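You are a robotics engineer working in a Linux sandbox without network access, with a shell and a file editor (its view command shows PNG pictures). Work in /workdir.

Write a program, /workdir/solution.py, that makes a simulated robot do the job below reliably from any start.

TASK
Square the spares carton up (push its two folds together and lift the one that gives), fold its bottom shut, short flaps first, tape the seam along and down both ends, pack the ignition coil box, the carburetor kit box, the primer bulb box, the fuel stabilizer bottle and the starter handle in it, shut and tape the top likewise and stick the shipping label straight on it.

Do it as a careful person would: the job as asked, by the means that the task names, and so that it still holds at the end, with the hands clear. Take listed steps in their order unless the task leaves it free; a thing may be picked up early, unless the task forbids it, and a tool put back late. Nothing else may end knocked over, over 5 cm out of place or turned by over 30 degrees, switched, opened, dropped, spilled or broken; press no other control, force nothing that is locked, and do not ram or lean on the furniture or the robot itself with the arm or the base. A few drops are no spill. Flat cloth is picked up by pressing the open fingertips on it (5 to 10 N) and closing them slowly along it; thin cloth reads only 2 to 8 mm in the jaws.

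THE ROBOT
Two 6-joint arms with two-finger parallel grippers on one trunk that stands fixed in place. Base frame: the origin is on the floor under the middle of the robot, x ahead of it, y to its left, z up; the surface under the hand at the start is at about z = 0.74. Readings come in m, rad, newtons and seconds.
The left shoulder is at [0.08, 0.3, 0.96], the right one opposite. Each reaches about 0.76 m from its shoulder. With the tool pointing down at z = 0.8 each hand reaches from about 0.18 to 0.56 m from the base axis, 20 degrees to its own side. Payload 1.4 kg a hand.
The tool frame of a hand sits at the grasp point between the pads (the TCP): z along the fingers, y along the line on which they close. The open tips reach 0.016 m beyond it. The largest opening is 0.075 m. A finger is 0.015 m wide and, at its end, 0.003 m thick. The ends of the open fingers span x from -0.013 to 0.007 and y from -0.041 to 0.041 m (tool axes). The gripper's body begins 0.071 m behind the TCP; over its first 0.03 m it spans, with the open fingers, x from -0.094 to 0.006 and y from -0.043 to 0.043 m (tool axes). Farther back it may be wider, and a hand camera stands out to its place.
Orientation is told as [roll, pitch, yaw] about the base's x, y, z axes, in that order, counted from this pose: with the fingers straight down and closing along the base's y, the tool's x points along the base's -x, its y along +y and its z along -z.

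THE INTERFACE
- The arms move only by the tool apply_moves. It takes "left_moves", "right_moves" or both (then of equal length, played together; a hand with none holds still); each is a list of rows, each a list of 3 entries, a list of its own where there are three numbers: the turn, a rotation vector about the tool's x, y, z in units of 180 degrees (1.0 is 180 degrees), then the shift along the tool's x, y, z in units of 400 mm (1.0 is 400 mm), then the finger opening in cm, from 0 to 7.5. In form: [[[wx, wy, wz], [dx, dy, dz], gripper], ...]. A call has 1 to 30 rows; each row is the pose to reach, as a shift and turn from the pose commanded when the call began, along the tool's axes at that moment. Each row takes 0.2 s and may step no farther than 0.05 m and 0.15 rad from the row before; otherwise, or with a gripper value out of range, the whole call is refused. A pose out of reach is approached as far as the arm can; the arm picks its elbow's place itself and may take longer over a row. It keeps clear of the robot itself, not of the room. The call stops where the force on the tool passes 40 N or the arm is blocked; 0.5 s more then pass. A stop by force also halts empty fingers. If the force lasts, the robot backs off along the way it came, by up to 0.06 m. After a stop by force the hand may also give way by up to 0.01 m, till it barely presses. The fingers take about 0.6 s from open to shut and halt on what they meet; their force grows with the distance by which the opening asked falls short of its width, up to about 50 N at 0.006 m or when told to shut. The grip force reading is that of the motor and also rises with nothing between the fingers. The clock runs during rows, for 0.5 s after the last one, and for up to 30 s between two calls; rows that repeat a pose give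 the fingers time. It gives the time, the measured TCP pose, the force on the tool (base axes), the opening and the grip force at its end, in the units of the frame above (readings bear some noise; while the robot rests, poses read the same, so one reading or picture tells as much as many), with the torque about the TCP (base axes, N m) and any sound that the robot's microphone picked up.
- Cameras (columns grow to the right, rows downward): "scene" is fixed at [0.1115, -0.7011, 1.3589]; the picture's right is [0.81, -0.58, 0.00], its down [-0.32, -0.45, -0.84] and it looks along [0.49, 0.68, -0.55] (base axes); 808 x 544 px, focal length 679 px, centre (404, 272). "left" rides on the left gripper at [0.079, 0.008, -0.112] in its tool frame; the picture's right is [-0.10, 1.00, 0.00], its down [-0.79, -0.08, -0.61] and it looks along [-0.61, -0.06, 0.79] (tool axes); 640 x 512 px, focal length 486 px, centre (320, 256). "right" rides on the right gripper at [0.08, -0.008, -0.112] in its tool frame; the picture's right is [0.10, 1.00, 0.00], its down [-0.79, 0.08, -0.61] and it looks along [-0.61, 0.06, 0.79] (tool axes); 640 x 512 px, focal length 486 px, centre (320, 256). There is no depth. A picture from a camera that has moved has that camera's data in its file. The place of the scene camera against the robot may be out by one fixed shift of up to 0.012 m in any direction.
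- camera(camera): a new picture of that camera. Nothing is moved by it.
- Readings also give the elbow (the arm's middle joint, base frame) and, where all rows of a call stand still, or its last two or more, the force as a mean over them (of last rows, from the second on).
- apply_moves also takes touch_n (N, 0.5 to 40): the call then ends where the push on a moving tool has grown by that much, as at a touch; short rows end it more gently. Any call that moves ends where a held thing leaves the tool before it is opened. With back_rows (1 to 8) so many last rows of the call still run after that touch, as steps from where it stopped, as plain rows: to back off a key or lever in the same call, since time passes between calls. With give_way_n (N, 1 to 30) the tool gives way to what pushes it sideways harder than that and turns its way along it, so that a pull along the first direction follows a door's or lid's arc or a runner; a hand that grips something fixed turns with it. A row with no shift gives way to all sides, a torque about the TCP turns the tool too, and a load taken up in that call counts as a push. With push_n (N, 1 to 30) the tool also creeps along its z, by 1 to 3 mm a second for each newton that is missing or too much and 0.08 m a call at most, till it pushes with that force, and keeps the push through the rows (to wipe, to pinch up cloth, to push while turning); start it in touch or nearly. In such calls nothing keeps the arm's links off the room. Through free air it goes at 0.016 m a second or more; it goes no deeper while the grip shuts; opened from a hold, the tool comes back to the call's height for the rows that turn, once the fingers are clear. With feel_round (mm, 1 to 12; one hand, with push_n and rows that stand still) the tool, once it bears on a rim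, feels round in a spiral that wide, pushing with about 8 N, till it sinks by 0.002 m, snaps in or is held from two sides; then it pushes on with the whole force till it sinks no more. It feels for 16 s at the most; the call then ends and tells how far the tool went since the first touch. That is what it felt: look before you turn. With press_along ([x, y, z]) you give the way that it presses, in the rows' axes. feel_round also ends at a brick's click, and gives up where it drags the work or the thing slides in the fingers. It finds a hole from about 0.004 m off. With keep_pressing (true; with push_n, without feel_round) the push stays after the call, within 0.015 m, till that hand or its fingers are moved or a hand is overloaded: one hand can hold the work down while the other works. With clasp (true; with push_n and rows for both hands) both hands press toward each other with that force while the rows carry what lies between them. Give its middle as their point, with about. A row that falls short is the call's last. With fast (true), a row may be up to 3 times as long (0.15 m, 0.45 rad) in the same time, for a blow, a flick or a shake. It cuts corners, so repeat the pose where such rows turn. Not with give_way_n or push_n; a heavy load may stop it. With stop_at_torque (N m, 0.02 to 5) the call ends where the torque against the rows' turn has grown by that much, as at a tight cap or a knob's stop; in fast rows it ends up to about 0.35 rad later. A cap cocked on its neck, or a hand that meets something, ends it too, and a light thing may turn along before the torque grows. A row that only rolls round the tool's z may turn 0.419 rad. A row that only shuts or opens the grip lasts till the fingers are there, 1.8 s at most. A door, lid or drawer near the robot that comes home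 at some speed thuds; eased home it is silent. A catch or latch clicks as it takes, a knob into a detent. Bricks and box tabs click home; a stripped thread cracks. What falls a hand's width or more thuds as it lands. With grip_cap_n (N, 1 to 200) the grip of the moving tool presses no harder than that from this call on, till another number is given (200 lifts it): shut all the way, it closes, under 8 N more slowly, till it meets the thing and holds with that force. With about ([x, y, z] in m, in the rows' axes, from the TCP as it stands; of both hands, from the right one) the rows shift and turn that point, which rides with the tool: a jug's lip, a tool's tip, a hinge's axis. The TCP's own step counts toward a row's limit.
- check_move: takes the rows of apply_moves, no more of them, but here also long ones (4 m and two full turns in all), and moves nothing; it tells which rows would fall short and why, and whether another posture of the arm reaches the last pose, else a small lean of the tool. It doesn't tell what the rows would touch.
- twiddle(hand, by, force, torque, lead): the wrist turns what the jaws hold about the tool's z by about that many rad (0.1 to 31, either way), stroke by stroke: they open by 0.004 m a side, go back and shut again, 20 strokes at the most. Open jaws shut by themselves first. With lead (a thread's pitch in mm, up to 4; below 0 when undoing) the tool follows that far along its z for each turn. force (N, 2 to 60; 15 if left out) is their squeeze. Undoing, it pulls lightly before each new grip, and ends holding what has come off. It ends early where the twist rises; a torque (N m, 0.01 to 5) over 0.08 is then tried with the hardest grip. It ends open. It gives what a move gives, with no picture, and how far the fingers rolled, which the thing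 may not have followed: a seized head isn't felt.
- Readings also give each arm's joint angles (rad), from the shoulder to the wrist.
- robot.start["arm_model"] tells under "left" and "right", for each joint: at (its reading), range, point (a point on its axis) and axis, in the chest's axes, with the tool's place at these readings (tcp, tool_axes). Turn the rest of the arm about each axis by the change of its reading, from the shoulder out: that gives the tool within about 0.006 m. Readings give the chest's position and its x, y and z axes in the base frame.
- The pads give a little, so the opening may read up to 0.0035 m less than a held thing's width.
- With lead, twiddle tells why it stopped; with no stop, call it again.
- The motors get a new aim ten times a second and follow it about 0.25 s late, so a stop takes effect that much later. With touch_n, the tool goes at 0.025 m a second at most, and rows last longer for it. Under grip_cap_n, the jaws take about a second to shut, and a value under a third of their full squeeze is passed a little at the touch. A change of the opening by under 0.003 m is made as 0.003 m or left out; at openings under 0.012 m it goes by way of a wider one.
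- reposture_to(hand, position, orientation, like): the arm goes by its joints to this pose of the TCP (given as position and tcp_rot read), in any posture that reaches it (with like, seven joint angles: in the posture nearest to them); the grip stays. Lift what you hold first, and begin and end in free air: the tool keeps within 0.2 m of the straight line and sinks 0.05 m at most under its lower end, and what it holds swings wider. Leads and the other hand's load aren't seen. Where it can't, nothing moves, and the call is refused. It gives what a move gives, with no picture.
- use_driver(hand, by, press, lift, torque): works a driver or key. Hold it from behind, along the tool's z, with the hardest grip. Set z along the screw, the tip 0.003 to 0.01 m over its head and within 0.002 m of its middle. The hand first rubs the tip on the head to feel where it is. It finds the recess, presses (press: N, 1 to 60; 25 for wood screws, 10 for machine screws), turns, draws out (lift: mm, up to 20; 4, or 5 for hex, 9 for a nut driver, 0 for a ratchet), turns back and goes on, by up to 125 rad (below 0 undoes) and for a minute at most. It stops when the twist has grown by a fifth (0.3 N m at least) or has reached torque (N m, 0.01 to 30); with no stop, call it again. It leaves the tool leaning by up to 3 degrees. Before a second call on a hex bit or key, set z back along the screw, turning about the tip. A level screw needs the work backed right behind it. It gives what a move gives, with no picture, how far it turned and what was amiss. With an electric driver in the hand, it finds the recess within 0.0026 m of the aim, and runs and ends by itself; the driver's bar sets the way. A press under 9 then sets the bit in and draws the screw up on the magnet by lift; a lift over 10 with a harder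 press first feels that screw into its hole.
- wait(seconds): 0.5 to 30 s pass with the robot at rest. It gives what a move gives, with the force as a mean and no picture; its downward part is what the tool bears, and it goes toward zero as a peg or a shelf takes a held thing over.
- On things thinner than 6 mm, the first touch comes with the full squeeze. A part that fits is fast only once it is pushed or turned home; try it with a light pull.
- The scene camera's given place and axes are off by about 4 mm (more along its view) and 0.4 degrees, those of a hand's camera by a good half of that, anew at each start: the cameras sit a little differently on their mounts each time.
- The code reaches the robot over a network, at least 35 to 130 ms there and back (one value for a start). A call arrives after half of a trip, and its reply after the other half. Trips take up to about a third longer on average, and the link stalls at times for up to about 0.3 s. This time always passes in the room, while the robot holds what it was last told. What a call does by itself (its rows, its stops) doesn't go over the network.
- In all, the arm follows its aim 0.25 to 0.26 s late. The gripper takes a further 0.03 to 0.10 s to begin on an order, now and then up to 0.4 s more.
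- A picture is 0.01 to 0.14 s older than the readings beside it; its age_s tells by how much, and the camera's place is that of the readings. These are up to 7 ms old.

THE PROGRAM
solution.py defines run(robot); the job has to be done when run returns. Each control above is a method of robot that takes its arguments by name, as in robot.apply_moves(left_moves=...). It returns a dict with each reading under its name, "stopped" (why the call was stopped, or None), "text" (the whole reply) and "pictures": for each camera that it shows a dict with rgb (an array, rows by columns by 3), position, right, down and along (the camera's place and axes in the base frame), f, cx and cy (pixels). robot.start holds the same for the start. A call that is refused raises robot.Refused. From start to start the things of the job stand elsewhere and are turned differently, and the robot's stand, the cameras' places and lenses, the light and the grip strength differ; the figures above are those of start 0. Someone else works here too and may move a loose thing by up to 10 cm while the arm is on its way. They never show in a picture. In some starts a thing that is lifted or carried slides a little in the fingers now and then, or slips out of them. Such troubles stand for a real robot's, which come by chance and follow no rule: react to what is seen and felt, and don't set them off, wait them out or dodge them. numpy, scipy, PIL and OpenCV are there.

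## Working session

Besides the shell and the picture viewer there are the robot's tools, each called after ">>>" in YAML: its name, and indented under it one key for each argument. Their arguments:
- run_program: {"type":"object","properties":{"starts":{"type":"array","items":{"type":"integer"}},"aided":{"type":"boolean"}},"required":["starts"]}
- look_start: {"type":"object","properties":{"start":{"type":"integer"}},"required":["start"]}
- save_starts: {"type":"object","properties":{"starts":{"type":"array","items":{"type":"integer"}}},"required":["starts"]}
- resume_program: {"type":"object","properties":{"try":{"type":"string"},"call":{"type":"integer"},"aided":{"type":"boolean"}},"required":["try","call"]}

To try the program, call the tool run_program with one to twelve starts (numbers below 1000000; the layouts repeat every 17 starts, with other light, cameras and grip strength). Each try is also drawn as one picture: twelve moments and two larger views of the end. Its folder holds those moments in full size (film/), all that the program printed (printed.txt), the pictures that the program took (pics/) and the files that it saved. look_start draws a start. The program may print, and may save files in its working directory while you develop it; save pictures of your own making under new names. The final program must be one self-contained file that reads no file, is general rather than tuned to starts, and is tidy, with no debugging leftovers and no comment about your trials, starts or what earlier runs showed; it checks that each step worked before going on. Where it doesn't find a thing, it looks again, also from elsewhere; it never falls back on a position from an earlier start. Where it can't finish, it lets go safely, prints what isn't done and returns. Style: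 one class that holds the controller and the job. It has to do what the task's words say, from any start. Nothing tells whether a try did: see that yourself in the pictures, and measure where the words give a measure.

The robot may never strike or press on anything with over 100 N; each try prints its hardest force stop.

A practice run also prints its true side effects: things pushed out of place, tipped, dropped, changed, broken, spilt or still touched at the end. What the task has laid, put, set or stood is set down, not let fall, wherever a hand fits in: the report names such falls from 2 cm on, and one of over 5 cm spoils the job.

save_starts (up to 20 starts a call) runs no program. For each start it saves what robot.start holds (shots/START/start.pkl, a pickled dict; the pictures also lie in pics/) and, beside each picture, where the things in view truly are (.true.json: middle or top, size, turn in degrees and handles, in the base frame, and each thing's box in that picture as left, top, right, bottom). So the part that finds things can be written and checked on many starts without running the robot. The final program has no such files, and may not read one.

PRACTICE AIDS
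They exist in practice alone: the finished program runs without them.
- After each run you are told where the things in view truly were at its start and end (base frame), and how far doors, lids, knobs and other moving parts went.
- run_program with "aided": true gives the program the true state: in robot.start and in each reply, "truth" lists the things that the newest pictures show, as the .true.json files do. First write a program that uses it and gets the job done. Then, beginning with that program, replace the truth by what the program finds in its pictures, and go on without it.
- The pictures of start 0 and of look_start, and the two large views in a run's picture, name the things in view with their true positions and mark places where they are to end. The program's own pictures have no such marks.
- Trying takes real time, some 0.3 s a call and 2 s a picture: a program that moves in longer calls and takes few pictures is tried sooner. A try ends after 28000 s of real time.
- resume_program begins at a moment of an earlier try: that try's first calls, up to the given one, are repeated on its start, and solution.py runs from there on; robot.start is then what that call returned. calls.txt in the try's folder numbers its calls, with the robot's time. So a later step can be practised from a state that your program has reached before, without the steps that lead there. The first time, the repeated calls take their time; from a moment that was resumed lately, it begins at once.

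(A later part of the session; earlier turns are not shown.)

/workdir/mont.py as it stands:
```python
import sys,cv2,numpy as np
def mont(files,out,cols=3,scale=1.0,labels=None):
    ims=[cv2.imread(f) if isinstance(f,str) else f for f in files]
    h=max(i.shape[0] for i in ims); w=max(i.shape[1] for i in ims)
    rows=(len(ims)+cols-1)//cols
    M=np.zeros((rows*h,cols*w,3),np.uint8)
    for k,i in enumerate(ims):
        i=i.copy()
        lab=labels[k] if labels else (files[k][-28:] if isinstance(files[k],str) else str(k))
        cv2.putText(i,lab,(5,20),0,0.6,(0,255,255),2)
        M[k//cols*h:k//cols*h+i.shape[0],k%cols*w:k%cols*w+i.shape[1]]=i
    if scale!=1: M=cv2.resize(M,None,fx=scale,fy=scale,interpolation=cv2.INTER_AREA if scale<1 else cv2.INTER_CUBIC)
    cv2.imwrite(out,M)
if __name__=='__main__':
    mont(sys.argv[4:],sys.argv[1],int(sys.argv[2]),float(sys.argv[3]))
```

```bash
cd /workdir && cat src/i_pack.py
```

```text
    # ------------------------------------------------------------ packing

    def plan_stowing(self, name, thing):
        axes, slot = about(UP, heading(seam(self.carton, 90)[1])), SPARES[name].slot
        goal = make_thing(self.carton.origin - (HEIGHT / 2 - 1.5 * CARD) * UP + axes @ slot, axes)
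        return self.plan_move(name, thing, goal, HEIGHT + 0.03 - slot[2], np.sign(slot[1]) * vec(0, 5, 10, 14, 17))

    def packed(self, name):
        return box_distance(self.things[name].origin, [(self.carton.origin, self.carton.axes, vec(LENGTH, WIDTH, 1) / 2)])[0] < 0

    def pack(self, name):
        for tries in range(5):
            if self.packed(name):
                return
            self.stand(TOP, self.across)
            plan = self.things[name].axes[2, 2] > 0.5 and self.doubts[name] < 2 and self.plan_stowing(name, self.things[name])
            if plan and (plan.worth > 0.3 or tries):
                self.transfer(name, plan)
                self.trace("packed", plan.hand)  #D
                self.see_carton()
            else:
                self.bring(name, self.work_zone()[:1] + disc(self.carton.origin, 0.17, 1), packing=True)
        raise RuntimeError(f"the {name} can't be put into the carton")

    # ------------------------------------------------------------ the label

    @staticmethod
    def label_spot(carton, pinch):
        """Where the label is to lie: lengthwise on one of the flaps, with its y away from the end that is pinched."""
        top, along = seam(carton, 70)
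        return make_thing(top + pinch.flap * LABEL_ASIDE * np.cross(along, UP), about(UP, heading(along) - 90))

    def label_pose(self, carton, pinch, angle, rise=0.0, back=0.0):
        """The tool pose in which the label's free end lies on its spot and the label rises from there at this angle."""
        span = 0.99 * (LABEL[1] - pinch.depth)
        place = vec(pinch.aside, LABEL[1] / 2 - span * cos(angle), span * sin(angle) + rise)
        place = place - back * level(heading(pinch.axes[:, 2]))
        return gripping(self.label_spot(carton, pinch), (place - pinch.axes @ TIP, pinch.axes))

    def plan_label(self, name, bearing):
        """How the right hand pinches the label, by its end or else by a corner, so that it can also lay it on the carton
        when that has this bearing. The fingers meet the label tilted; it then lies in their plane, which slopes as it is laid."""
        thing, feeder, carton = self.things[name], self.things["label feeder"], standing(self.carton, origin=self.across.origin)
        carton = shifted(carton, (0, 0, wrap(bearing - heading(carton.axes[:, 0]), 180)))
        depth, least = (0.022, 14) if name == "label" else (0.014, 28)
        skew, tilt, flip, slope = np.array(list(product(
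            (0, 45, -45, 60, -60, 75, -75), range(least, 50, 7), (0, 180), (12, 20, 28, 35)))).T
        G, flat = (about(UP, skew) @ about(X, -90 - angle) @ about(UP, flip) for angle in (tilt, 0))
        peel = np.where(skew[:, None] == 0, PEEL, CORNER_PEEL)
        pinches = [SimpleNamespace(aside=0.026 * np.sign(a), depth=depth, flap=1 if a > 0 else -1, slope=b,
                                   axes=about(X, -b) @ R, peel=c) for a, b, c, R in zip(skew, slope, peel, flat)]
        g, back = LABEL_END + np.outer([pinch.aside for pinch in pinches], X) + depth * Y - G @ TIP, -flat[:, :, 2]
        boxes = self.obstacles("carton", "label feeder", "label", *SPARES) + body_of("label feeder", feeder)[:1]
        stages = [(thing.origin + (g + shift) @ thing.axes.T, thing.axes @ G, boxes + panels(carton))
                  for shift in (ZERO, 0.04 * back, peel)]
        stages += [(*map(np.array, zip(*[self.label_pose(shifted(carton, (0, 0, twist)), pinch, *stage) for pinch in pinches])),
                    boxes, panels(carton)) for stage, twist in product(LAYING, (-4, 4))]
        k, worth = self.best("right", stages, (tilt - least + abs(slope - 28)) / 25 + abs(skew) / 40 + (80 - bearing) / 100, 0)
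        print("   label plan", bearing, k is not None and (skew[k], tilt[k], flip[k], slope[k]), round(worth, 2))  #D
        return SimpleNamespace(worth=worth, place=carton, way=k is not None and (g[k], G[k], back[k], pinches[k]))

    def see_label(self):
        """Looks whether the label juts from the feeder or has dropped against its front, and tells which of the two to go by."""
        feeder, pictures = self.things["label feeder"], [self.photo("scene")]
        edge = vec(*feeder.origin[:2], TABLE) + feeder.axes @ FEEDER_EDGE
        for facing in (-feeder.axes[:, 1], UP):
            pictures += self.view("right", edge, 0.3, facing=facing)
        guesses = [feeder]
        for lean in range(45, 86, 5):
            axes = feeder.axes @ about(X, lean) @ about(UP, 180)
            foot = edge + axes[:, 1] * FEEDER_EDGE[2] / sin(lean)
            guesses.append(make_thing(foot - axes @ (LABEL_END + LABEL[1] * Y), axes))
        self.things.pop("label", None)
        label, share = max((self.match("label", guess, pictures, spread=(0.015, 0.015, 8, 0.008)) for guess in guesses),
                           key=lambda found: found[1])
        print("   label lies", label.origin + label.axes @ LABEL_BOX[0], label.axes[:, 2], round(share, 2), label.seen)  #D
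        if share < 0.5:
            raise RuntimeError("the label is neither on the feeder nor against it")
        if label.axes[2, 2] > 0.9:
            return "label feeder"
        self.things["label"] = label
        return "label"

    def take_label(self, name, place, axes, back, pinch):
        """Pinches the label, coming along its plane, and draws it off the feeder."""
        self.nudge("right", grip=0, hold=6, grip_cap_n=200)
        self.empty_grip = self.reading["right_grasp_force"]
        self.approach("right", name, (place + (pinch.depth + 0.021) * back, axes), 3.0)
        thing = self.things[name]
        self.move({"right": [gripping(thing, (place + (pinch.depth + 0.011) * back, axes))]}, speed=0.04)
        self.settle("right")
        self.move({"right": [gripping(thing, (place, axes))]}, speed=0.04)
        self.trace("at label", "right")  #D
        self.nudge("right", grip=0, hold=5, strict=False, grip_cap_n=200)
        print("   label grip", self.reading["right_width"], self.reading["right_grasp_force"], self.empty_grip)  #D
        self.trace("pinched", "right")  #D
        self.hold("right", "label")
        self.pinch = altered(pinch, home=self.aim("right"))
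        self.things.pop("label", None)
        self.nudge("right", thing.axes @ pinch.peel, speed=0.05, strict=False)
        self.trace("peeled", "right")  #D
        sheet = np.array(list(product((-0.025, 0.025), (0.04, 0.07, 0.1), [0]))) - pinch.aside * X
        self.hand["right"].held = np.c_[sheet @ about(X, pinch.slope + DROOP) @ pinch.axes + TIP, np.full(6, 0.015)]

    def see_pinch(self):
        """Looks from the left hand how far the label has turned between the fingers, so that it is laid straight all the same."""
        pinch, (p, R), sloped = self.pinch, self.pose("right"), about(X, -self.pinch.slope)

        def sheet(change):
            axes = R @ pinch.axes.T @ sloped @ about(UP, change[2]) @ about(X, -DROOP - change[3]) @ about(Y, change[4])
            place = vec(change[0] - pinch.aside, change[1] + LABEL[1] / 2 - pinch.depth, 0)
            return p + R @ TIP + axes @ place, axes, LABEL_BOX[2]

        middle, axes, _ = sheet(np.zeros(5))
        pictures, spread = self.view("left", middle, 0.28, facing=axes[:, 2], held=False), vec(0.006, 0.006, 20, 5, 6)
        fits = [fit(lambda trial: [([sheet(trial)], "white")], vec(0, 0, twist, 0, 0), spread, pictures, FAR, FURNITURE)
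                for twist in (0, 18, -18)]
        change, share, seen = max(fits, key=lambda found: found[1])
        skew = np.mean(wrap(heading(sheet(change)[1]) - heading(axes))[:2])
        t = self.seen.get("shipping label"); print("   pinch seen", f"#{self.n}", change, round(share, 2), seen, round(skew, 1), t and (t["yaw"], t["tilt"], (t["centre"] - sheet(change)[0]).round(3)))  #D
        for part in (1, 0.75, 0.5, 0.25) if share > 0.5 and seen > 30 and abs(skew) > 2.5 else ():
            turned = altered(pinch, axes=sloped @ about(UP, -part * skew) @ sloped.T @ pinch.axes)
            if all(self.solve("right", *self.label_pose(self.carton, turned, *stage))[1][0] > 0.02 for stage in LAYING):
                self.pinch = turned
                return

    def lay_label(self):
        """Lands the label's free end, lowers it taut, and lets go while the left hand holds it down."""
        def pose(*stage):
            return self.label_pose(self.carton, self.pinch, *stage)

        spot, boxes, steep = self.label_spot(self.carton, self.pinch), self.obstacles("carton"), self.pinch.slope + DROOP
        (across, along, _), spots = spot.axes.T, touching(spot.origin, UP, self.turns)
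        self.travel("right", *pose(steep, 0.03))
        self.see_pinch()
        low = arm_balls(self.arm["right"], self.solve("right", *pose(5))[0], hand_balls(-1, 0))
        k, _ = self.best("left", [(spots + x * along + z * UP, self.turns, boxes, panels(self.carton), other)
                                  for x, z, other in ((0.035, 0, low), (0.035, 0.03, low), (-0.05, 0, None))],
                         1 + self.turns[:, :, 2] @ unit(UP + 0.5 * along))
        if k is None:
            raise RuntimeError("the left hand can't press the label on")
        self.move({"right": [pose(steep, 0.03)]}, speed=0.06)
        self.check_carton()
        self.settle("right")
        self.trace("over spot", "right", "left")  #D
        self.move({"right": [pose(angle) for angle in np.linspace(steep, 5, 6)]}, speed=0.04)
        self.hold("right")
        self.travel("left", spots[k] + 0.035 * along + 0.03 * UP, self.turns[k], 0)
        self.move({"left": [(spots[k] + 0.035 * along,), (None, None, None, -6 * UP)]}, speed=0.05)
        self.nudge("right", grip=1.0, hold=2)
        self.move({"right": [pose(5, 0, 0.04), pose(5, 0.04, 0.04)]}, speed=0.04)
        self.park("right")
        way = [(None, None, None, ZERO), (self.aim("left")[0] + 0.008 * UP,)]
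        for i, x in enumerate(np.linspace(0.047, -0.047, 6)):
            for y in (0.025, 0, -0.025)[::1 - 2 * (i % 2)]:
                p = spots[k] + x * along + y * across
                way += [(p + gap * UP, None, None, -push * UP) for gap, push in (
                    (0.008, 0), (0, 2.4), (0, 4.8), (0, 4.8), (0, 2.4), (0.008, 0))]
        self.move({"left": way}, speed=0.14)
        self.nudge("left", 0.04 * UP)
        self.trace("labelled", "left")  #D

    def return_label(self):
        """Lowers a label that couldn't be laid to where it was taken, and lets go."""
        p, R = self.pinch.home
        self.travel("right", p + 0.08 * UP, R)
        self.move({"right": [(p,)]}, speed=0.05, strict=False)
        self.hold("right")
        self.nudge("right", grip=3.0, hold=3)
        self.back_off("right")

    def label(self):
        if not self.hand["right"].load:
            name = self.see_label() if self.failures else "label feeder"
            plan = self.good_enough((self.plan_label(name, bearing) for bearing in range(80, 19, -10)), 0.7)
            if not plan.way:
                raise RuntimeError("the label is out of reach")
            self.stand(TOP, plan.place)
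            self.park("left")
            self.take_label(name, *plan.way)
        self.lay_label()

    def check_label(self):
        """Looks whether the label lies straight on the top."""
        self.see_carton()
        guess = self.label_spot(self.carton, self.pinch)
        pictures = [picture for h in HANDS for picture in self.view(h, guess.origin, 0.3, facing=UP)]
        change, share, _ = fit(lambda trial: [(moved([(ZERO, *LABEL_BOX[1:])], **vars(shifted(guess, trial))), "white")],
                               ZERO, POSE_SPREAD, pictures, FAR, FURNITURE)
        print("   label seen", change, round(share, 2), _, self.T.get("shipping label", {}).get("yaw"))  #D
        if share < 0.5 or abs(change[2]) > 8:
            raise RuntimeError("the label doesn't lie straight on the carton")
```

```bash
cd /workdir && cat src/f_arrange.py
```

```text
    # ------------------------------------------------------------ handling things

    def take(self, h, name, grasp):
        """Grips a thing from above and lifts it."""
        ware, expected = WARES[name], jaw_width(name, grasp)
        self.approach(h, name, (grasp[0] + 0.065 * self.things[name].axes[2], grasp[1]), min(7.5, 100 * expected + 2.5))
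        p, R = gripping(self.things[name], grasp)
        self.move({h: [(p + 0.024 * UP, R)]}, speed=0.08)
        self.settle(h, within=0.002)
        self.move({h: [(p,)]}, speed=0.04, hold=1)
        self.settle(h, within=0.002, rounds=1)
        self.nudge(h, grip=0, hold=5, strict=False, grip_cap_n=ware.squeeze)
        print("   grip", name[:7], self.reading[h + "_width"], self.reading[h + "_grasp_force"])  #D
        thing, width = self.things[name], self.reading[h + "_width"]
        if not -0.006 < width - expected < 0.004:
            self.move({h: [(p, R), (p, R, min(7.5, 100 * width + 2.5))]}, speed=0.04, hold=3, strict=False)
            self.astray, self.doubts[name] = (name, h), self.doubts[name] + 1
            if name in SPARES and min(abs(width - ware.size[1:])) < 0.003:
                self.things[name] = lying(name, thing.origin, levelled(thing) @ about(X, 90 * (thing.axes[2, 2] > 0.5)))
            raise RuntimeError(f"the {name} wasn't gripped as it should be")
        self.homes.setdefault(name, self.things.pop(name))
        self.doubts[name] = 0
        self.hold(h, name, grasp)
        self.nudge(h, 0.01 * UP, speed=0.03)
        self.nudge(h, 0.05 * UP, speed=0.08)
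        self.see_held(h)

    def put(self, h, goal, rise=0.06):
        """Sets what a hand holds down from above."""
        hand, name = self.hand[h], self.hand[h].load
        self.travel(h, *gripping(altered(goal, origin=goal.origin + rise * UP), hand.grasp))
        self.see_held(h)
        if rise > 0.06:
            self.check_carton()
        p, R = gripping(goal, hand.grasp)
        for height, speed in ((rise, 0.08), (0.02, 0.08)):
            self.move({h: [(p + height * UP, R)]}, speed=speed)
            self.settle(h, within=0.002)
        self.move({h: [(p + 0.004 * UP,)]}, speed=0.04)
        hand.weight = 0.0
        self.move({h: [(p, R, None, -0.5 * UP)]}, speed=0.03, hold=1)
        self.rep(h)  #D
        along = level(heading(R[:, 0]))
        self.nudge(h, along * ((p + R @ hand.contact - self.point(h)) @ along), speed=0.03, hold=1)
        self.rep(h)  #D
        opening, out = 100 * jaw_width(name, hand.grasp) + 0.9, 0.03 * unit(UP - R[:, 1] * R[2, 1] * (abs(R[2, 1]) > 0.5))
        self.hold(h)
        del self.homes[name]
        self.things[name] = lying(name, goal.origin, levelled(goal), lowest(body_of(name, goal)))
        self.nudge(h, grip=opening, push=ZERO, hold=3)
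        self.move({h: [(p + out,)]}, speed=0.05)
        self.move({h: [(p + out + (rise - 0.03) * UP,)]})

    def plan_move(self, name, thing, goal, rise=0.06, leans=(0,)):
        """Which hand takes a spare to the goal, with which grasp, and how it lands there; None if neither can."""
        spare, plans = SPARES[name], []
        way, end, tilt, ahead, lean, pitch = np.array(list(product(
            (0, 180), (0, 180), (-40, -30, -20, -15, -10, -5, 0, 10, 20, 30, 40), np.unique(np.linspace(*spare.stretch, 5)),
            leans, (0, 7, -7) if len(leans) > 1 else (0,)))).T
        G = about(UP, way) @ about(Y, -tilt) @ about(X, 180)
        g = np.outer(ahead, X) + max(0.005, spare.size[2] - 0.019) * UP - G @ TIP
        A = goal.axes @ about(X, lean) @ about(Y, pitch) @ about(UP, end)
        o = goal.origin + np.outer(np.abs(A[:, 2, :2]) @ spare.size[:2] / 2, UP)
        boxes, table = self.obstacles(name)[1:], FURNITURE[:1]
        flaps = [(centre, axes, half + 0.015) for centre, axes, half in panels(self.carton)[8:] if rise > 0.06]
        take, put = (thing.origin + g @ thing.axes.T, thing.axes @ G), (o + np.einsum("nij,nj->ni", A, g), A @ G)
        costs = 8 * abs(ahead - np.mean(spare.stretch)) + abs(lean) / 100 + abs(tilt) / 300 + abs(pitch) / 50
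        for h in HANDS:
            slack = 0.01 * level(heading(thing.origin - COLUMN * vec(1, SIDE[h], 1)))
            stages = [(put[0] + height * UP, put[1], boxes, table) for height in (0, rise / 3, rise)]
            stages += [(take[0] + shift, take[1], boxes + flaps, table) for shift in (ZERO, 0.065 * UP + slack)]
            k, worth = self.best(h, stages, costs, 100 * spare.width + 0.5)
            if k is not None:
                plans.append(SimpleNamespace(hand=h, grasp=(g[k], G[k]), goal=make_thing(o[k], A[k]), rise=rise, worth=worth))
                print("   move plan", name[:7], h, way[k], end[k], tilt[k], ahead[k], lean[k], pitch[k], round(worth, 2))  #D
        return max(plans, key=lambda plan: plan.worth, default=None)

    def transfer(self, name, plan):
        self.park(OTHER[plan.hand])
        self.take(plan.hand, name, plan.grasp)
        self.put(plan.hand, plan.goal, plan.rise)

    # ------------------------------------------------------------ making room

    def on_table(self, points):
        """How far inside the table's edge points lie."""
        centre, axes, half = self.table
        return (half[:2] - np.abs((points[..., :2] - centre[:2]) @ axes[:2, :2])).min(-1)

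    def fixtures(self):
        """The things on the table that mustn't be pushed."""
        return self.obstacles("carton", *SPARES)[len(FURNITURE):]

    def choose_places(self):
        """Where the carton is to stand: across the robot for most work, and slanted for the long flaps and the tape."""
        def worth(place, usual):
            room = min(box_distance(place.origin, self.fixtures()).min() - 0.175, self.on_table(place.origin) - 0.09, 0)
            return 3 * room - norm(place.origin[:2] - usual)

        def taping_worth(place):
            p, R = zip(*gun_poses(GUN_GRASP, place), *gun_poses(GUN_GRASP, altered(place, origin=place.origin - FLAP * UP)))
            ease = self.ease("right", np.array(p), np.array(R), 2.2, self.obstacles("carton", "tape gun", *SPARES)).min()
            return worth(place, (0.42, -0.02)) + 0.08 * min(ease, 0.6) - abs(heading(place.axes[:, 0]) - 150) / 1000

        places = [standing(make_carton(vec(x, y, 0), about(UP, 90)))
                  for x, y in product(np.arange(0.37, 0.46, 0.01), np.arange(-0.06, 0.09, 0.02))]
        self.across = max(places, key=lambda place: worth(place, (0.39, 0)))
        self.hold("right", "tape gun", GUN_GRASP)
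        self.slanted = max((shifted(place, (0, 0, twist)) for place, twist in product(places, (48, 54, 60))), key=taping_worth)
        self.hold("right")
        print("   places", self.across.origin, self.slanted.origin, heading(self.slanted.axes[:, 0]))  #D

    def work_zone(self):
        """Where no spare should lie: round the places of the carton, and behind them."""
        return [(self.across.origin + 0.2 * X, np.eye(3), vec(0.2, 0.15, 1))] + [
            box for place in (self.across, self.slanted) for box in disc(place.origin, 0.19, 1)]

    def plan_drag(self, name, thing, half, changes, costs):
        """The best way to slide a thing of this half size by one of the changes (x, y, turn), as the changes along it."""
        grid = np.array(list(product(*[np.linspace(-size, size, int(size / 0.015) + 2) for size in half[:2]], [0])))
        grid, shares = grid @ levelled(thing).T, np.linspace(0, 1, 13)[:, None]
        detours = np.r_[[ZERO], np.random.default_rng(0).normal(0, vec(0.05, 0.05, 15 * changes[:, 2].any()), (40, 3))]
        loose = self.obstacles(name, "tape gun", "label feeder", "leaflet")[len(FURNITURE):]
        found, least = None, np.inf
        for k in np.argsort(costs):
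            if costs[k] < least:
                paths = shares * changes[k] + (1 - np.abs(2 * shares - 1)) * detours[:, None]
                middles = (thing.origin + paths) * vec(1, 1, 0) + (TABLE + 0.008) * UP
                points = middles[:, :, None] + (grid @ about(UP, -paths[..., 2].ravel())).reshape(*paths.shape[:2], -1, 3)
                hard = box_distance(points, self.fixtures()).min((2, 3))
                bumps = (box_distance(points, loose).min((1, 2)) < 0.008).sum(1)
                totals = (costs[k] + norm(detours / vec(0.3, 0.3, 150)) + 0.4 * bumps
                          + 200 * np.maximum(np.minimum(hard[0, 0] - 0.002 + 0.05 * shares.T, 0.02) - hard, 0).max(1)
                          + 100 * np.maximum(0.05 - self.on_table(middles)[:, 4:].min(1), 0))
                if totals.min() < least:
                    found, least = paths[totals.argmin()], totals.min()
        print("   drag plan", name[:7], found[6], found[-1], round(least, 2))  #D
        return found

    def plan_press(self, name, thing, path, options, above=0.05):
        """The tool poses in which the hands press on a thing along its path, or None. An option is {hand: spot from its middle}.

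        The fingers hold worst when their narrow, straight side faces down."""
        boxes, turns = self.obstacles(name), self.turns[self.turns[:, 2, 2] < -0.4]
        top = vec(*thing.origin[:2], TABLE + 2.5 * CARD) if name == "carton" else crown(name, thing)

        def poses(spot, change, R, rise=0.0):
            return touching(top + vec(*change[:2], rise) + about(UP, change[2]) @ spot, UP, R), R

        def stages_of(option, h):
            stages = []
            for change, rise in [(path[0], above), (path[-1], above)] + [(change, 0) for change in path[::3]]:
                spin = about(UP, change[2])
                body = moved(body_of(name, thing), top - spin @ top + vec(*change[:2], 0), spin)
                stages.append((*poses(option[h], change, turns, rise), boxes, body))
            return stages, 1 + turns[:, 2, 2] + 2 * np.maximum(-turns[:, 2, 0] - 0.3, 0)

        found, _ = self.share(options, stages_of)
        print("   press", name[:7], found and {h: turns[k][:, 2].round(1) for h, k in found[1].items()}, round(_, 2))  #D
        return found and {h: [poses(found[0][h], change, turns[k]) for change in path] for h, k in found[1].items()}

    def drag(self, ways, rise, force):
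        """Slides a thing over the table by pressing the fingertips on it; tells whether they have stayed on it."""
        self.move({h: [(way[0][0] + 0.01 * UP, way[0][1])] for h, way in ways.items()}, speed=0.06)
        self.settle(*ways, within=0.002)
        press, lack = dict.fromkeys(ways, force), dict.fromkeys(ways, 0.0)
        for _ in range(3):
            press = {h: press[h] + 0.6 * max(lack[h], 0) for h in ways}
            self.move({h: [ways[h][0], (None, None, None, -press[h] * UP)] for h in ways}, speed=0.04, hold=2, strict=False)
            self.rep(*ways)  #D
            lack = {h: force - self.reading[h + "_ft_force"][2] for h in ways}
            if max(lack.values()) < 0.5 * force:
                break
        self.move({h: [(*b, None, 0.3 * force * unit(b[0] - a[0]) - press[h] * UP) for a, b in zip(way, way[1:])]
                   for h, way in ways.items()}, speed=0.05, hold=1, strict=False)
        self.rep(*ways)  #D
        stayed = all(self.pose(h)[0][2] > way[-1][0][2] - 0.014 for h, way in ways.items())
        self.move({h: [(*self.pose(h), None, ZERO), (self.pose(h)[0] + rise * UP,)] for h in ways}, speed=0.06)
        return stayed

    def drag_spare(self, name, path):
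        old = self.things[name]
        options = [{h: -0.22 * SPARES[name].size[2] * unit(path[1])} for h in HANDS]
        ways = self.plan_press(name, old, path, options) or self.plan_press(name, old, path[:7], options)
        if not ways:
            raise RuntimeError(f"the {name} is out of reach")
        (h, way), = ways.items()
        self.park(OTHER[h])
        if self.doubts.pop(name, 0) > 1:
            self.travel(h, way[0][0] + 0.05 * UP, way[0][1], 0)
        else:
            self.approach(h, name, ((way[0][0] + 0.05 * UP - old.origin) @ old.axes, old.axes.T @ way[0][1]), 0)
        stayed = self.drag({h: [(p + self.things[name].origin - old.origin, R) for p, R in way]}, 0.05, 5)
        self.things[name] = shifted(old, path[len(way) - 1 if stayed else 2])
        self.see(name, h)

    def plan_toppling(self, name):
        """How a spare that stands on a narrow side is gripped by its faces and set down leaning, so that it tips over."""
        thing, boxes, plans = self.things[name], self.obstacles(name)[1:], []
        top, middle = max(((c[2] + np.abs(R[2]) @ half, c) for c, R, half in body_of(name, thing)), key=lambda pair: pair[0])
        edge, free = np.cross(thing.axes[:, 2], UP), self.free_spots(name, middle, self.work_zone())[0][0]
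        way, tilt = np.array(list(product((0, 180), range(-40, 41, 10)))).T
        R = frame(UP, edge) @ about(UP, way) @ about(Y, -tilt) @ about(X, 180)
        g, G = (vec(*middle[:2], top - 0.017) - R @ TIP - thing.origin) @ thing.axes, thing.axes.T @ R
        for h, spot, lean, twist in product(HANDS, (middle, free), (55, -55), (0, 45, -45)):
            goal = lying(name, spot, about(UP, twist) @ about(edge, lean) @ thing.axes)
            stages = [(at.origin + g @ at.axes.T + rise * UP, at.axes @ G, boxes, FURNITURE[:1])
                      for at, rise in product((thing, goal), (0, 0.065))]
            costs = abs(tilt) / 100 + 10 * max(0.08 - box_distance(spot, boxes).min(), 0)
            k, worth = self.best(h, stages, costs, 100 * SPARES[name].size[2] + 2)
            if k is not None:
                plans.append(SimpleNamespace(hand=h, grasp=(g[k], G[k]), goal=goal, rise=0.06, worth=worth))
        return self.good_enough(plans)

    def free_spots(self, name, near, zone):
        """Handy places for a spare outside the zone, the best first: the place, its bearing from the arm and its cost."""
        side, reach, bearing = np.array(list(product((1, -1), np.arange(0.26, 0.57, 0.05), range(-60, 125, 7)))).T
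        spots = np.c_[COLUMN[0] + reach * cos(bearing), side * (COLUMN[1] + reach * sin(bearing)), np.full(len(side), TABLE)]
        room = np.minimum(box_distance(spots, self.obstacles(name)[1:]).min(1), self.on_table(spots) + 0.015)
        need = min(norm(SPARES[name].size[:2]) / 2 + 0.01, 0.06)
        costs = (norm(spots - near) + 10 * np.maximum(0.09 - room, 0) + 3 * np.maximum(abs(reach - 0.37) - 0.06, 0)
                 + 0.3 * (side < 0) + 2 * (side * near[1] < -0.15) + (norm(spots - near) < 0.03) + 9 * (room < need))
        inside = box_distance(spots, zone).min(1) < 0.055
        costs = costs + inside * (1 + 2 * norm(spots - spots[np.argmin(costs + 9 * inside)]))
        free = [k for k in np.argsort(costs) if room[k] > need]
        if not free:
            raise RuntimeError(f"there is no room for the {name}")
        return spots[free], (side * bearing)[free], costs[free]

    def bring(self, name, zone, packing=False):
        """Lays a spare flat, or moves it to a handy place outside the zone: carries it where it can be gripped, else drags it.

        One that can't be made out may lean on something; pressed on and dragged, it comes to lie flat."""
        def carries():
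            for (spot, bearing), twist in product(zip(spots[:8], bearings), (0, 45, -45, 90)):
                goal = make_thing(spot, about(UP, bearing + twist))
                plan = self.plan_move(name, thing, goal)
                if plan:
                    onward = self.plan_stowing(name, goal) if packing else plan
                    yield altered(plan, worth=min(plan.worth, max(onward.worth + 0.5 if onward else 0, 0.01)))

        thing, plain = self.things[name], self.doubts[name] < 2
        flat = thing.axes[2, 2] > 0.5
        if not flat and not plain:
            thing = self.things[name] = lying(name, crown(name, thing), np.eye(3))
        spots, bearings, costs = self.free_spots(name, thing.origin, zone)
        at_hand = plain and flat and self.plan_move(name, thing, thing)
        if plain and not flat and (plan := self.plan_toppling(name)):
            self.transfer(name, plan)
            self.see(name, plan.hand)
        elif at_hand and (plan := self.good_enough(carries(), 0.8)) and plan.worth > 0:
            self.transfer(name, plan)
        else:
            shifts = (spots - thing.origin) * vec(1, 1, 0)
            costs = 3 * costs + 60 * np.maximum(norm(shifts) - 0.25, 0)
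            self.drag_spare(name, self.plan_drag(name, thing, SPARES[name].size / 2, shifts, costs))

    def plan_sliding(self, carton, patience, above):
        """The path on which the flat carton goes to where both hands get at its folds, and where the hands may press on it."""
        goals = np.array([(*carton.origin[:2], heading(carton.axes[:, 0])),
                          *product(np.arange(0.33, 0.46, 0.03), np.arange(-0.06, 0.13, 0.03), range(-125, -54, 10))])
        changes, costs = wrap(goals - goals[0]), np.abs(wrap(goals - vec(0.38, 0, -85))) @ vec(10, 6, 0.02)
        awkward = np.interp([self.square_worth(shifted(carton, change)) for change in changes], (-3, 0, 0.6), (30, 2, 0))
        path = self.plan_drag("carton", carton, FLAT, changes, costs - (norm(changes) == 0) / patience + awkward)
        options = [{h: 0.09 * SIDE[h] * level(90 + twist - path[-1][2] / 2) for h in HANDS} for twist in (0, 25, -25)]
        if not path.any() or self.plan_press("carton", carton, path, options, above):
            return path, options
        return self.plan_drag("carton", carton, FLAT, changes[1:] * vec(1, 1, 0), costs[1:]), [{h: ZERO} for h in HANDS]

    def clear(self, zone):
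        """Takes the spares out of a zone, as far as there is room for them elsewhere."""
        def distance(name):
            thing, spare = self.things[name], SPARES[name]
            return box_distance(thing.origin + spare.balls[:, :3] @ thing.axes.T, zone).min() - spare.size[2] / 2

        brought = []
        while inside := [name for name in SPARES if distance(name) < 0 and brought.count(name) < 4]:
            print("   astray", inside)  #D
            brought.append(min(inside, key=lambda name: norm(self.things[name].origin - COLUMN)))
            self.bring(brought[-1], zone)

    def arrange(self):
        """Clears the work place of spares, and slides the flat carton there."""
        for slides in range(5):
            flat, rise = opened(self.carton, 2.0), 0.04 + WIDTH * sin(self.carton.skew)
            path, options = self.plan_sliding(flat, 1 / (1 + slides), rise)
            zone = [(c.origin, levelled(c), FLAT + 0.01) for c in (shifted(flat, change) for change in path)]
            origin, axes, _ = zone[-1]
            squaring = [(origin - 0.025 * axes[:, 0], axes, FLAT + vec(0.03, 0.01, 0)),
                        (origin - FLAT[0] * axes[:, 0], axes, vec(0.1, 0.07, 1))]
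            self.clear(zone[2:] * bool(path.any()) + squaring + self.work_zone())
            if not path.any():
                return
            ways = self.plan_press("carton", flat, path, options, rise)
            if ways:
                self.reach({h: [(way[0][0] + rise * UP, way[0][1], 0)] for h, way in ways.items()})
                self.drag(ways, rise, 7)
                self.carton, self.maybe = shifted(self.carton, path[-1]), [shifted(flat, path[-1]), self.carton]
                self.see_carton()
        raise RuntimeError("the flat carton couldn't be slid to the work place")
```

```bash
cd /workdir && cat src/j_run.py && cat src/b_things.py
```

```text
    # ------------------------------------------------------------ the whole job

    def open_top(self):
        self.stand(TOP, self.across)
        self.splay(TOP, SHORT, -80)

    def let_go(self):
        """Takes the hands off what they touch, and sets down what they hold where it came from."""
        self.move({h: [(*self.pose(h), None, ZERO)] for h in HANDS}, speed=0.05, strict=False)
        for h in HANDS:
            self.back_off(h)
        for h, hand in self.hand.items():
            if hand.load in WARES:
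                self.put(h, self.homes[hand.load])

    def recover(self):
        """Lets go, and looks at the carton and for what has fallen. What fell over the carton and isn't beside it lies in it."""
        self.let_go()
        if self.across:
            self.see_carton()
        if self.astray:
            name, h = self.astray
            try:
                self.see(name, h)
            except RuntimeError:
                if name in SPARES and not self.packed(name):
                    raise
            if name in SPARES:
                self.homes.pop(name, None)
            self.astray = None

    def attempt(self, step, *args):
        """Does a step; after a failure it lets go, looks and tries again. Tells whether the step was done."""
        for self.failures in range(7):
            try:
                if self.failures:
                    self.recover()
                step(*args)
                return True
            except Exception as trouble:
                print("Trouble:", trouble)
                self.note()  #D
        return False

    def begin(self):
        self.survey()
        self.choose_places()

    def steps(self):
        def shut(end, name):
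            return [(f"folding the {name}'s short flaps", self.shut_short, end),
                    (f"folding the {name}'s long flaps", self.shut_long, end), (f"taping the {name}", self.tape, end)]

        return [("finding the things", self.begin), ("squaring the carton up", self.square_up), *shut(BOTTOM, "bottom"),
                ("standing the carton upright", self.open_top), *[(f"packing the {name}", self.pack, name) for name in SPARES],
                *shut(TOP, "top"), ("labelling the carton", self.label), ("making sure of the label", self.check_label)]

    def work(self, steps):
        while steps and self.attempt(*steps[0][1:]):
            self.mark(steps[0][0])  #D
            steps = steps[1:]
        if steps:
            self.attempt(self.return_label if self.hand["right"].load == "label" else self.let_go)
        undone = [step[0] for step in steps] + ["putting the tape gun back"] * (not self.attempt(self.return_gun))
        if undone:
            print("Not done:", ", ".join(undone))
        for h in HANDS:
            self.attempt(self.park, h)


# ---------------------------------------------------------------- the things of the job

LENGTH, WIDTH, HEIGHT, CARD, FLAP = 0.21, 0.15, 0.096, 0.0035, 0.075
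FLAT = vec((LENGTH + WIDTH) / 2 + CARD, HEIGHT / 2 + FLAP, 1)
BOTTOM, TOP = 0, 1
LONG, SHORT = (0, 2), (1, 3)

# The torques (N m) that bend the long and the short flaps, and the stretches (degrees) and speeds in which the fold is lifted.
CREASE = (0.3, 0.23)
LIFTS = (5, 10, 0.015), (15, 25, 0.03), (30, 45, 0.05), (50, 70, 0.06), (75, 100, 0.05)

# The table, the robot's stand and its pole, as boxes.
FURNITURE = [(vec(0.5, 0, TABLE - 0.05), np.eye(3), vec(0.6, 0.9, 0.05)),
             (vec(0.05, 0, 0.8), np.eye(3), vec(0.125, 0.445, 0.065)),
             (vec(0, 0, 1.3), np.eye(3), vec(0.05, 0.05, 0.5))]

# The tape gun as it lies on its side: x from the handle to the roller, z up from the table. The roller's middle is
# given as it sags when the gun is held by its handle.
ROLLER, ROLLER_RADIUS = vec(0.1425, -0.048, 0.024), 0.012
ROLL, HANDLE = vec(0.039, 0.008, 0.031), vec(-0.0875, -0.0185, 0.0285)
GUN_BOXES = [(HANDLE, np.eye(3), vec(0.066, 0.011, 0.017)), (ROLL, np.eye(3), vec(0.05, 0.05, 0.027)),
             (vec(0.115, -0.027, 0.028), about(UP, -40), vec(0.047, 0.017, 0.028))]
GUN_BALLS = np.array([(*(HANDLE + x * X), 0.018) for x in (-0.05, -0.02, 0.01, 0.04)]
                     + [(*(ROLL + 0.041 * level(a) + z * UP), 0.015) for a in range(0, 360, 30) for z in (-0.017, 0.015)]
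                     + [(x, y, 0.007, 0.009) for x, y in ((-0.03, 0.014), (-0.03, -0.028), (0.087, -0.043), (0.113, -0.045))]
                     + [(*ROLL, 0.03)]
                     + [(*(ROLLER + vec(x, y, z)), 0.012) for x, y in ((0, 0), (-0.022, 0.016), (-0.045, 0.025))
                        for z in (-0.011, 0.007, 0.021)])
GUN_GRASP = vec(-0.04, -0.0185, 0.023), np.diag([1.0, -1.0, -1.0])

# How far the roller goes down the ends and how near to an edge, how hard it presses, and how the gun's nose
# leads (degrees) at places along the seam.
LEGS, BRINK, ROLLER_FORCE, GUN_SAG = 0.046, 0.01, 5.5, 0.007
LEANS = [-0.1, -0.02, 0.1, 0.12], [0, -5, -44, -48]


def make_spare(size, slot, stretch, width):
    size = vec(*size)
    balls = np.c_[CUBE[1::3] * (size - size[2]) / 2 + size[2] / 2 * UP, np.full(9, size[2] / 2 + 0.002)]
    return SimpleNamespace(size=size, slot=vec(*slot), stretch=stretch, width=width, squeeze=15, weight=0.7,
                           middle=size[2] / 2 * UP, balls=balls)


# The spares in the order of packing: the size (the jaws close along y), the place on the carton's floor (along,
# across, up), and the stretch of x and the width at which to grip. What is tall goes to the middle, so that the
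# short flaps can be creased down into the carton.
SPARES = {"carburetor kit box": make_spare((0.075, 0.048, 0.024), (-0.045, -0.032, 0), (-0.024, 0.024), 0.048),
          "fuel stabilizer bottle": make_spare((0.088, 0.044, 0.026), (0.046, -0.032, 0), (-0.026, 0.006), 0.044),
          "ignition coil box": make_spare((0.085, 0.052, 0.036), (0, 0.031, 0), (-0.02, 0.02), 0.052),
          "primer bulb box": make_spare((0.05, 0.04, 0.032), (0, -0.039, 0.026), (-0.008, 0.008), 0.04),
          "starter handle": make_spare((0.044, 0.078, 0.02), (0, 0.029, 0.036), (0.013, 0.013), 0.0245)}
WARES = SPARES | {"tape gun": SimpleNamespace(width=0.023, squeeze=200, weight=4.5, middle=vec(0.022, -0.006, 0.028),
                                              balls=GUN_BALLS)}

# The label's feeder has its front toward -y, and the label juts out over it. A label that is held droops by so many degrees.
LABEL, LABEL_END = vec(0.076, 0.114, 0), vec(0, -0.083, 0.075)
PEEL, CORNER_PEEL = vec(0, -0.072, 0.054), vec(0, -0.025, 0.075)
LAYING = (45, 0.03), (5,), (5, 0.03, 0.04)
FEEDER_EDGE, LABEL_ASIDE, DROOP = vec(0, -0.06, 0.074), 0.028, 14
LABEL_BOX = (LABEL_END + LABEL[1] / 2 * Y, np.eye(3), LABEL / 2 + 0.0002 * UP)
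SHAPES = {name: [(spare.size[2] / 2 * UP, np.eye(3), spare.size / 2)] for name, spare in SPARES.items()}
SHAPES["starter handle"] = [(vec(-0.012, 0, 0.01), np.eye(3), vec(0.01, 0.039, 0.01)),
                            (vec(0.01, 0, 0.01), np.eye(3), vec(0.012, 0.0105, 0.008))]
SHAPES["tape gun"] = GUN_BOXES
SHAPES["label feeder"] = [(0.0375 * UP, np.eye(3), vec(0.06, 0.059, 0.0375)), LABEL_BOX]
SHAPES["label"] = [LABEL_BOX]
SHAPES["leaflet"] = [(vec(0, -0.048, 0.133), about(X, 70), vec(0.21, 0.141, 0.003)),
                     (vec(0, 0.048, 0.133), about(X, -70), vec(0.215, 0.15, 0.004)),
                     (0.06 * UP, np.eye(3), vec(0.21, 0.05, 0.06))]
SHAPES["unknown"] = [(vec(0.3, 0, 0.8), np.eye(3), vec(0.8, 0.9, 0.05)), (vec(0.7, 0, 0.8), np.eye(3), vec(0.36, 0.9, 0.2))]


def disc(centre, radius, half_height):
    return [(centre, about(UP, a), vec(radius * cos(11), radius * sin(15), half_height)) for a in range(0, 180, 30)]


# What the things look like: their parts, each with its colours. The first colour tells the thing from the others.
LOOKS = {name: [([(*SHAPES[name][0][:2], SHAPES[name][0][2] - 0.0006)], key + " grey white")]
         for name, key in zip(SPARES, ("green", "red", "blue", "orange card", "dark"))}
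LOOKS["fuel stabilizer bottle"] = [([(vec(-0.01, 0, 0.013), np.eye(3), vec(0.0335, 0.0215, 0.0105)),
                                     (vec(0.0335, 0, 0.013), np.eye(3), vec(0.0095, 0.0087, 0.008))], "red grey white"),
                                   ([(vec(-0.01, 0, 0.025), np.eye(3), vec(0.0245, 0.0137, 0.001))], "white")]
LOOKS["starter handle"] = [([(vec(-0.012, 0, 0.0115), np.eye(3), vec(0.0085, 0.0365, 0.005))]
                            + [(vec(0.008, s * 0.005, 0.011), about(UP, -s * 17), vec(0.012, 0.005, 0.005))
                               for s in (-1, 1)], "dark")]
LOOKS["leaflet"] = [(SHAPES["leaflet"][:1], "white card")]
LOOKS["label feeder"] = [([(vec(0, 0.003, 0.0365), np.eye(3), vec(0.0575, 0.053, 0.036)), LABEL_BOX], "dark grey white"),
                         ([LABEL_BOX], "white")]
LOOKS["tape gun"] = [([(HANDLE, np.eye(3), vec(0.065, 0.01, 0.015))], "red"), (disc(ROLL, 0.053, 0.024), "card red orange")]
LOOKS["label"] = [([LABEL_BOX], "white")]

# The ways in which things can rest on the table.
RESTS = dict.fromkeys(LOOKS, [np.eye(3)]) | dict.fromkeys(SPARES, [np.eye(3), about(X, -90), about(Y, -90)])
RESTS["tape gun"] = [np.eye(3), about(X, 180)]
ON_TABLE = ["tape gun", "label feeder", "leaflet", *list(SPARES)[::-1]]


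def make_thing(origin, axes):
    return SimpleNamespace(origin=origin, axes=axes)


def make_carton(origin, axes, skew=90.0):
    """A carton: x along it, z to its top, the front wall at +y. Flaps: bottom and top of front, right, back, left."""
    return SimpleNamespace(origin=origin, axes=axes, skew=skew, flaps=np.zeros((2, 4)), taped=())


def altered(thing, **changes):
    return SimpleNamespace(**{**vars(thing), **changes})


def shifted(thing, change):
    """The thing, shifted by x, y and turned about the upright by so many degrees."""
    return altered(thing, origin=thing.origin + vec(*change[:2], 0), axes=about(UP, change[2]) @ thing.axes)


def levelled(thing):
    """Upright axes with the thing's heading."""
    return about(UP, heading(thing.axes[:, 0]))


def bent(carton, end, flaps, angle):
    angles = carton.flaps.copy()
    angles[end, list(flaps)] = angle
    return altered(carton, flaps=angles)


def splayed(carton):
    """Whether the top's short flaps hang out over the end walls."""
    return carton.flaps[TOP, SHORT].min() < -20


def walls(carton):
    """For each wall: its middle, the direction along it, the direction into the carton and half its length."""
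    rise = WIDTH * vec(cos(carton.skew), -sin(carton.skew), 0)
    a, b = -LENGTH / 2 * X, LENGTH / 2 * X
    corners = carton.origin + (np.array([a, b, b + rise, a + rise, a]) - rise / 2) @ carton.axes.T
    along = unit(np.diff(corners, axis=0))
    inward = np.cross(along, carton.axes[:, 2])
    return (corners[:-1] + corners[1:]) / 2 - inward * CARD / 2, along, inward, vec(LENGTH, WIDTH, LENGTH, WIDTH) / 2


def flap_frame(carton, end, wall, angle):
    """A flap's hinge, the direction from there to its edge, and its outer face's normal."""
    middle, _, inward, _ = walls(carton)
    out = (2 * end - 1) * carton.axes[:, 2]
    hinge = middle[wall] + out * (HEIGHT / 2 - CARD * (wall % 2))
    return hinge, out * cos(angle) + inward[wall] * sin(angle), out * sin(angle) - inward[wall] * cos(angle)


def panels(carton):
    """The four walls, the four bottom flaps and the four top flaps as boxes."""
    middle, along, inward, half = walls(carton)
    z, rim = carton.axes[:, 2], HEIGHT / 2 - CARD * (np.arange(4) % 2)
    boxes = [(middle[i], np.stack([along[i], z, inward[i]], 1), vec(half[i], rim[i], CARD / 2)) for i in range(4)]
    for end, i in product((BOTTOM, TOP), range(4)):
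        out, c, s = (2 * end - 1) * z, cos(carton.flaps[end, i]), sin(carton.flaps[end, i])
        edge = out * c + inward[i] * s
        boxes.append((middle[i] + out * rim[i] + edge * FLAP / 2, np.stack([along[i], edge, out * s - inward[i] * c], 1),
                      vec(half[i] - 0.003, FLAP / 2, CARD / 2)))
    return boxes


def lowest(boxes):
    return min(c[2] - np.abs(R[2]) @ half for c, R, half in boxes)


def standing(carton, **changes):
    """The carton, changed, at the height at which it rests on the table."""
    carton = altered(carton, **changes)
    return altered(carton, origin=carton.origin + (TABLE - lowest(panels(carton))) * UP)


def flat_carton(x, y, bearing):
    """The carton as it lies flat on its front wall; the fold that gives points along the bearing."""
    return standing(make_carton(vec(x, y, 0), about(UP, bearing) @ about(X, -90), 2.0))


def opened(carton, skew):
    """The carton with its walls at this angle and its front wall where it was."""
    return altered(carton, skew=skew, origin=carton.origin + walls(carton)[0][0] - walls(altered(carton, skew=skew))[0][0])


def body_of(name, thing):
    """The boxes that a thing fills where it is."""
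    return panels(thing) if name == "carton" else moved(SHAPES[name], thing.origin, thing.axes)


def parts_of(name, thing):
    """What a thing looks like where it is: boxes and their colours."""
    if name == "carton":
        return [(panels(thing), "card")]
    return [(moved(boxes, thing.origin, thing.axes), colours) for boxes, colours in LOOKS[name]]


def lying(name, spot, axes, floor=TABLE):
    """A thing that is turned so and rests on a floor, with its origin over the spot."""
    return make_thing(vec(*spot[:2], floor - lowest(moved(SHAPES[name], ZERO, axes))), axes)


def crown(name, thing):
    """The middle of a spare's top, on whichever side it rests."""
    middle = thing.origin + thing.axes @ SPARES[name].middle
    return vec(*middle[:2], TABLE + np.abs(thing.axes[2]) @ SPARES[name].size)


def twins(name, thing):
    """The poses in which a spare looks much as in this one."""
    flipped = altered(thing, origin=thing.origin + thing.axes @ (-0.024 * X * (name == "starter handle")))
    return [shifted(thing, (0, 0, 90)), shifted(flipped, (0, 0, 180))] * bool(name in SPARES and thing.axes[2, 2] > 0.5)


def apart(a, b):
    """How far two poses of a small thing differ."""
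    return norm(a.origin - b.origin) + 0.04 * norm(rotvec_of(a.axes.T @ b.axes))


def gripping(thing, grasp):
    """The tool's pose for a grasp, which is its place and axes in the thing's own."""
    return thing.origin + thing.axes @ grasp[0], thing.axes @ grasp[1]


def jaw_width(name, grasp):
    """How wide a thing is between the jaws."""
    return SPARES[name].size[2] if abs(grasp[1][2, 1]) > 0.5 else WARES[name].width


def seam(carton, toward=150):
    """The middle of the carton's upper face, and the direction along it."""
    along = level(heading(carton.axes[:, 0]))
    return carton.origin + (HEIGHT + CARD) / 2 * UP, along * np.sign(along @ level(toward))


def tape_way(carton):
    """The roller's way up one end, along the seam and down the other: on each face its first and last spot, and the normal."""
    top, along = seam(carton)
    first, last = top - (LENGTH / 2 + CARD) * along, top + (LENGTH / 2 + CARD) * along
    return [(first - LEGS * UP, first - BRINK * UP, -along), (first + BRINK * along, last - BRINK * along, UP),
            (last - BRINK * UP, last - LEGS * UP, along)]


def gun_pose(grasp, carton, spot, normal, gap=0.0, lean=None):
    """The tool pose that puts the roller over a spot of the carton, with the gun's nose leading by lean degrees."""
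    (top, along), roller = seam(carton), spot + (ROLLER_RADIUS + gap) * normal
    lean = np.interp((roller - top) @ along, *LEANS) if lean is None else lean
    axes = frame(np.cross(UP, along), along * sin(lean) - UP * cos(lean))
    return gripping(make_thing(roller - axes @ ROLLER, axes), grasp)


def gun_poses(grasp, carton):
    """Tool poses all along the tape's way."""
    spots = [(spot, normal) for first, last, normal in tape_way(carton)
             for spot in np.linspace(first, last, 5 if normal[2] else 2)]
    return [gun_pose(grasp, carton, *spot) for spot in [(*spots[0], 0.01), *spots]]
```

```bash
cd /workdir && python3 p71.py 116 2 && cat p71.py | head -40
```

```text
import sys,glob,cv2,numpy as np,re,os
from mont import mont
run=sys.argv[1]
ds=sorted(glob.glob(f'runs/{run}_start*'),key=lambda d:int(d.split('start')[1]))
ims=[];lab=[]
for d in ds:
    fs=sorted(glob.glob(d+'/pics/*.png'),key=lambda f:int(os.path.basename(f).split('_')[0]))
    f=fs[-int(sys.argv[2])]
    ims.append(cv2.resize(cv2.imread(f),(640,512))); lab.append(d.split('start')[1]+' '+os.path.basename(f))
mont(ims,'v/a.png',4,0.65,lab)
```

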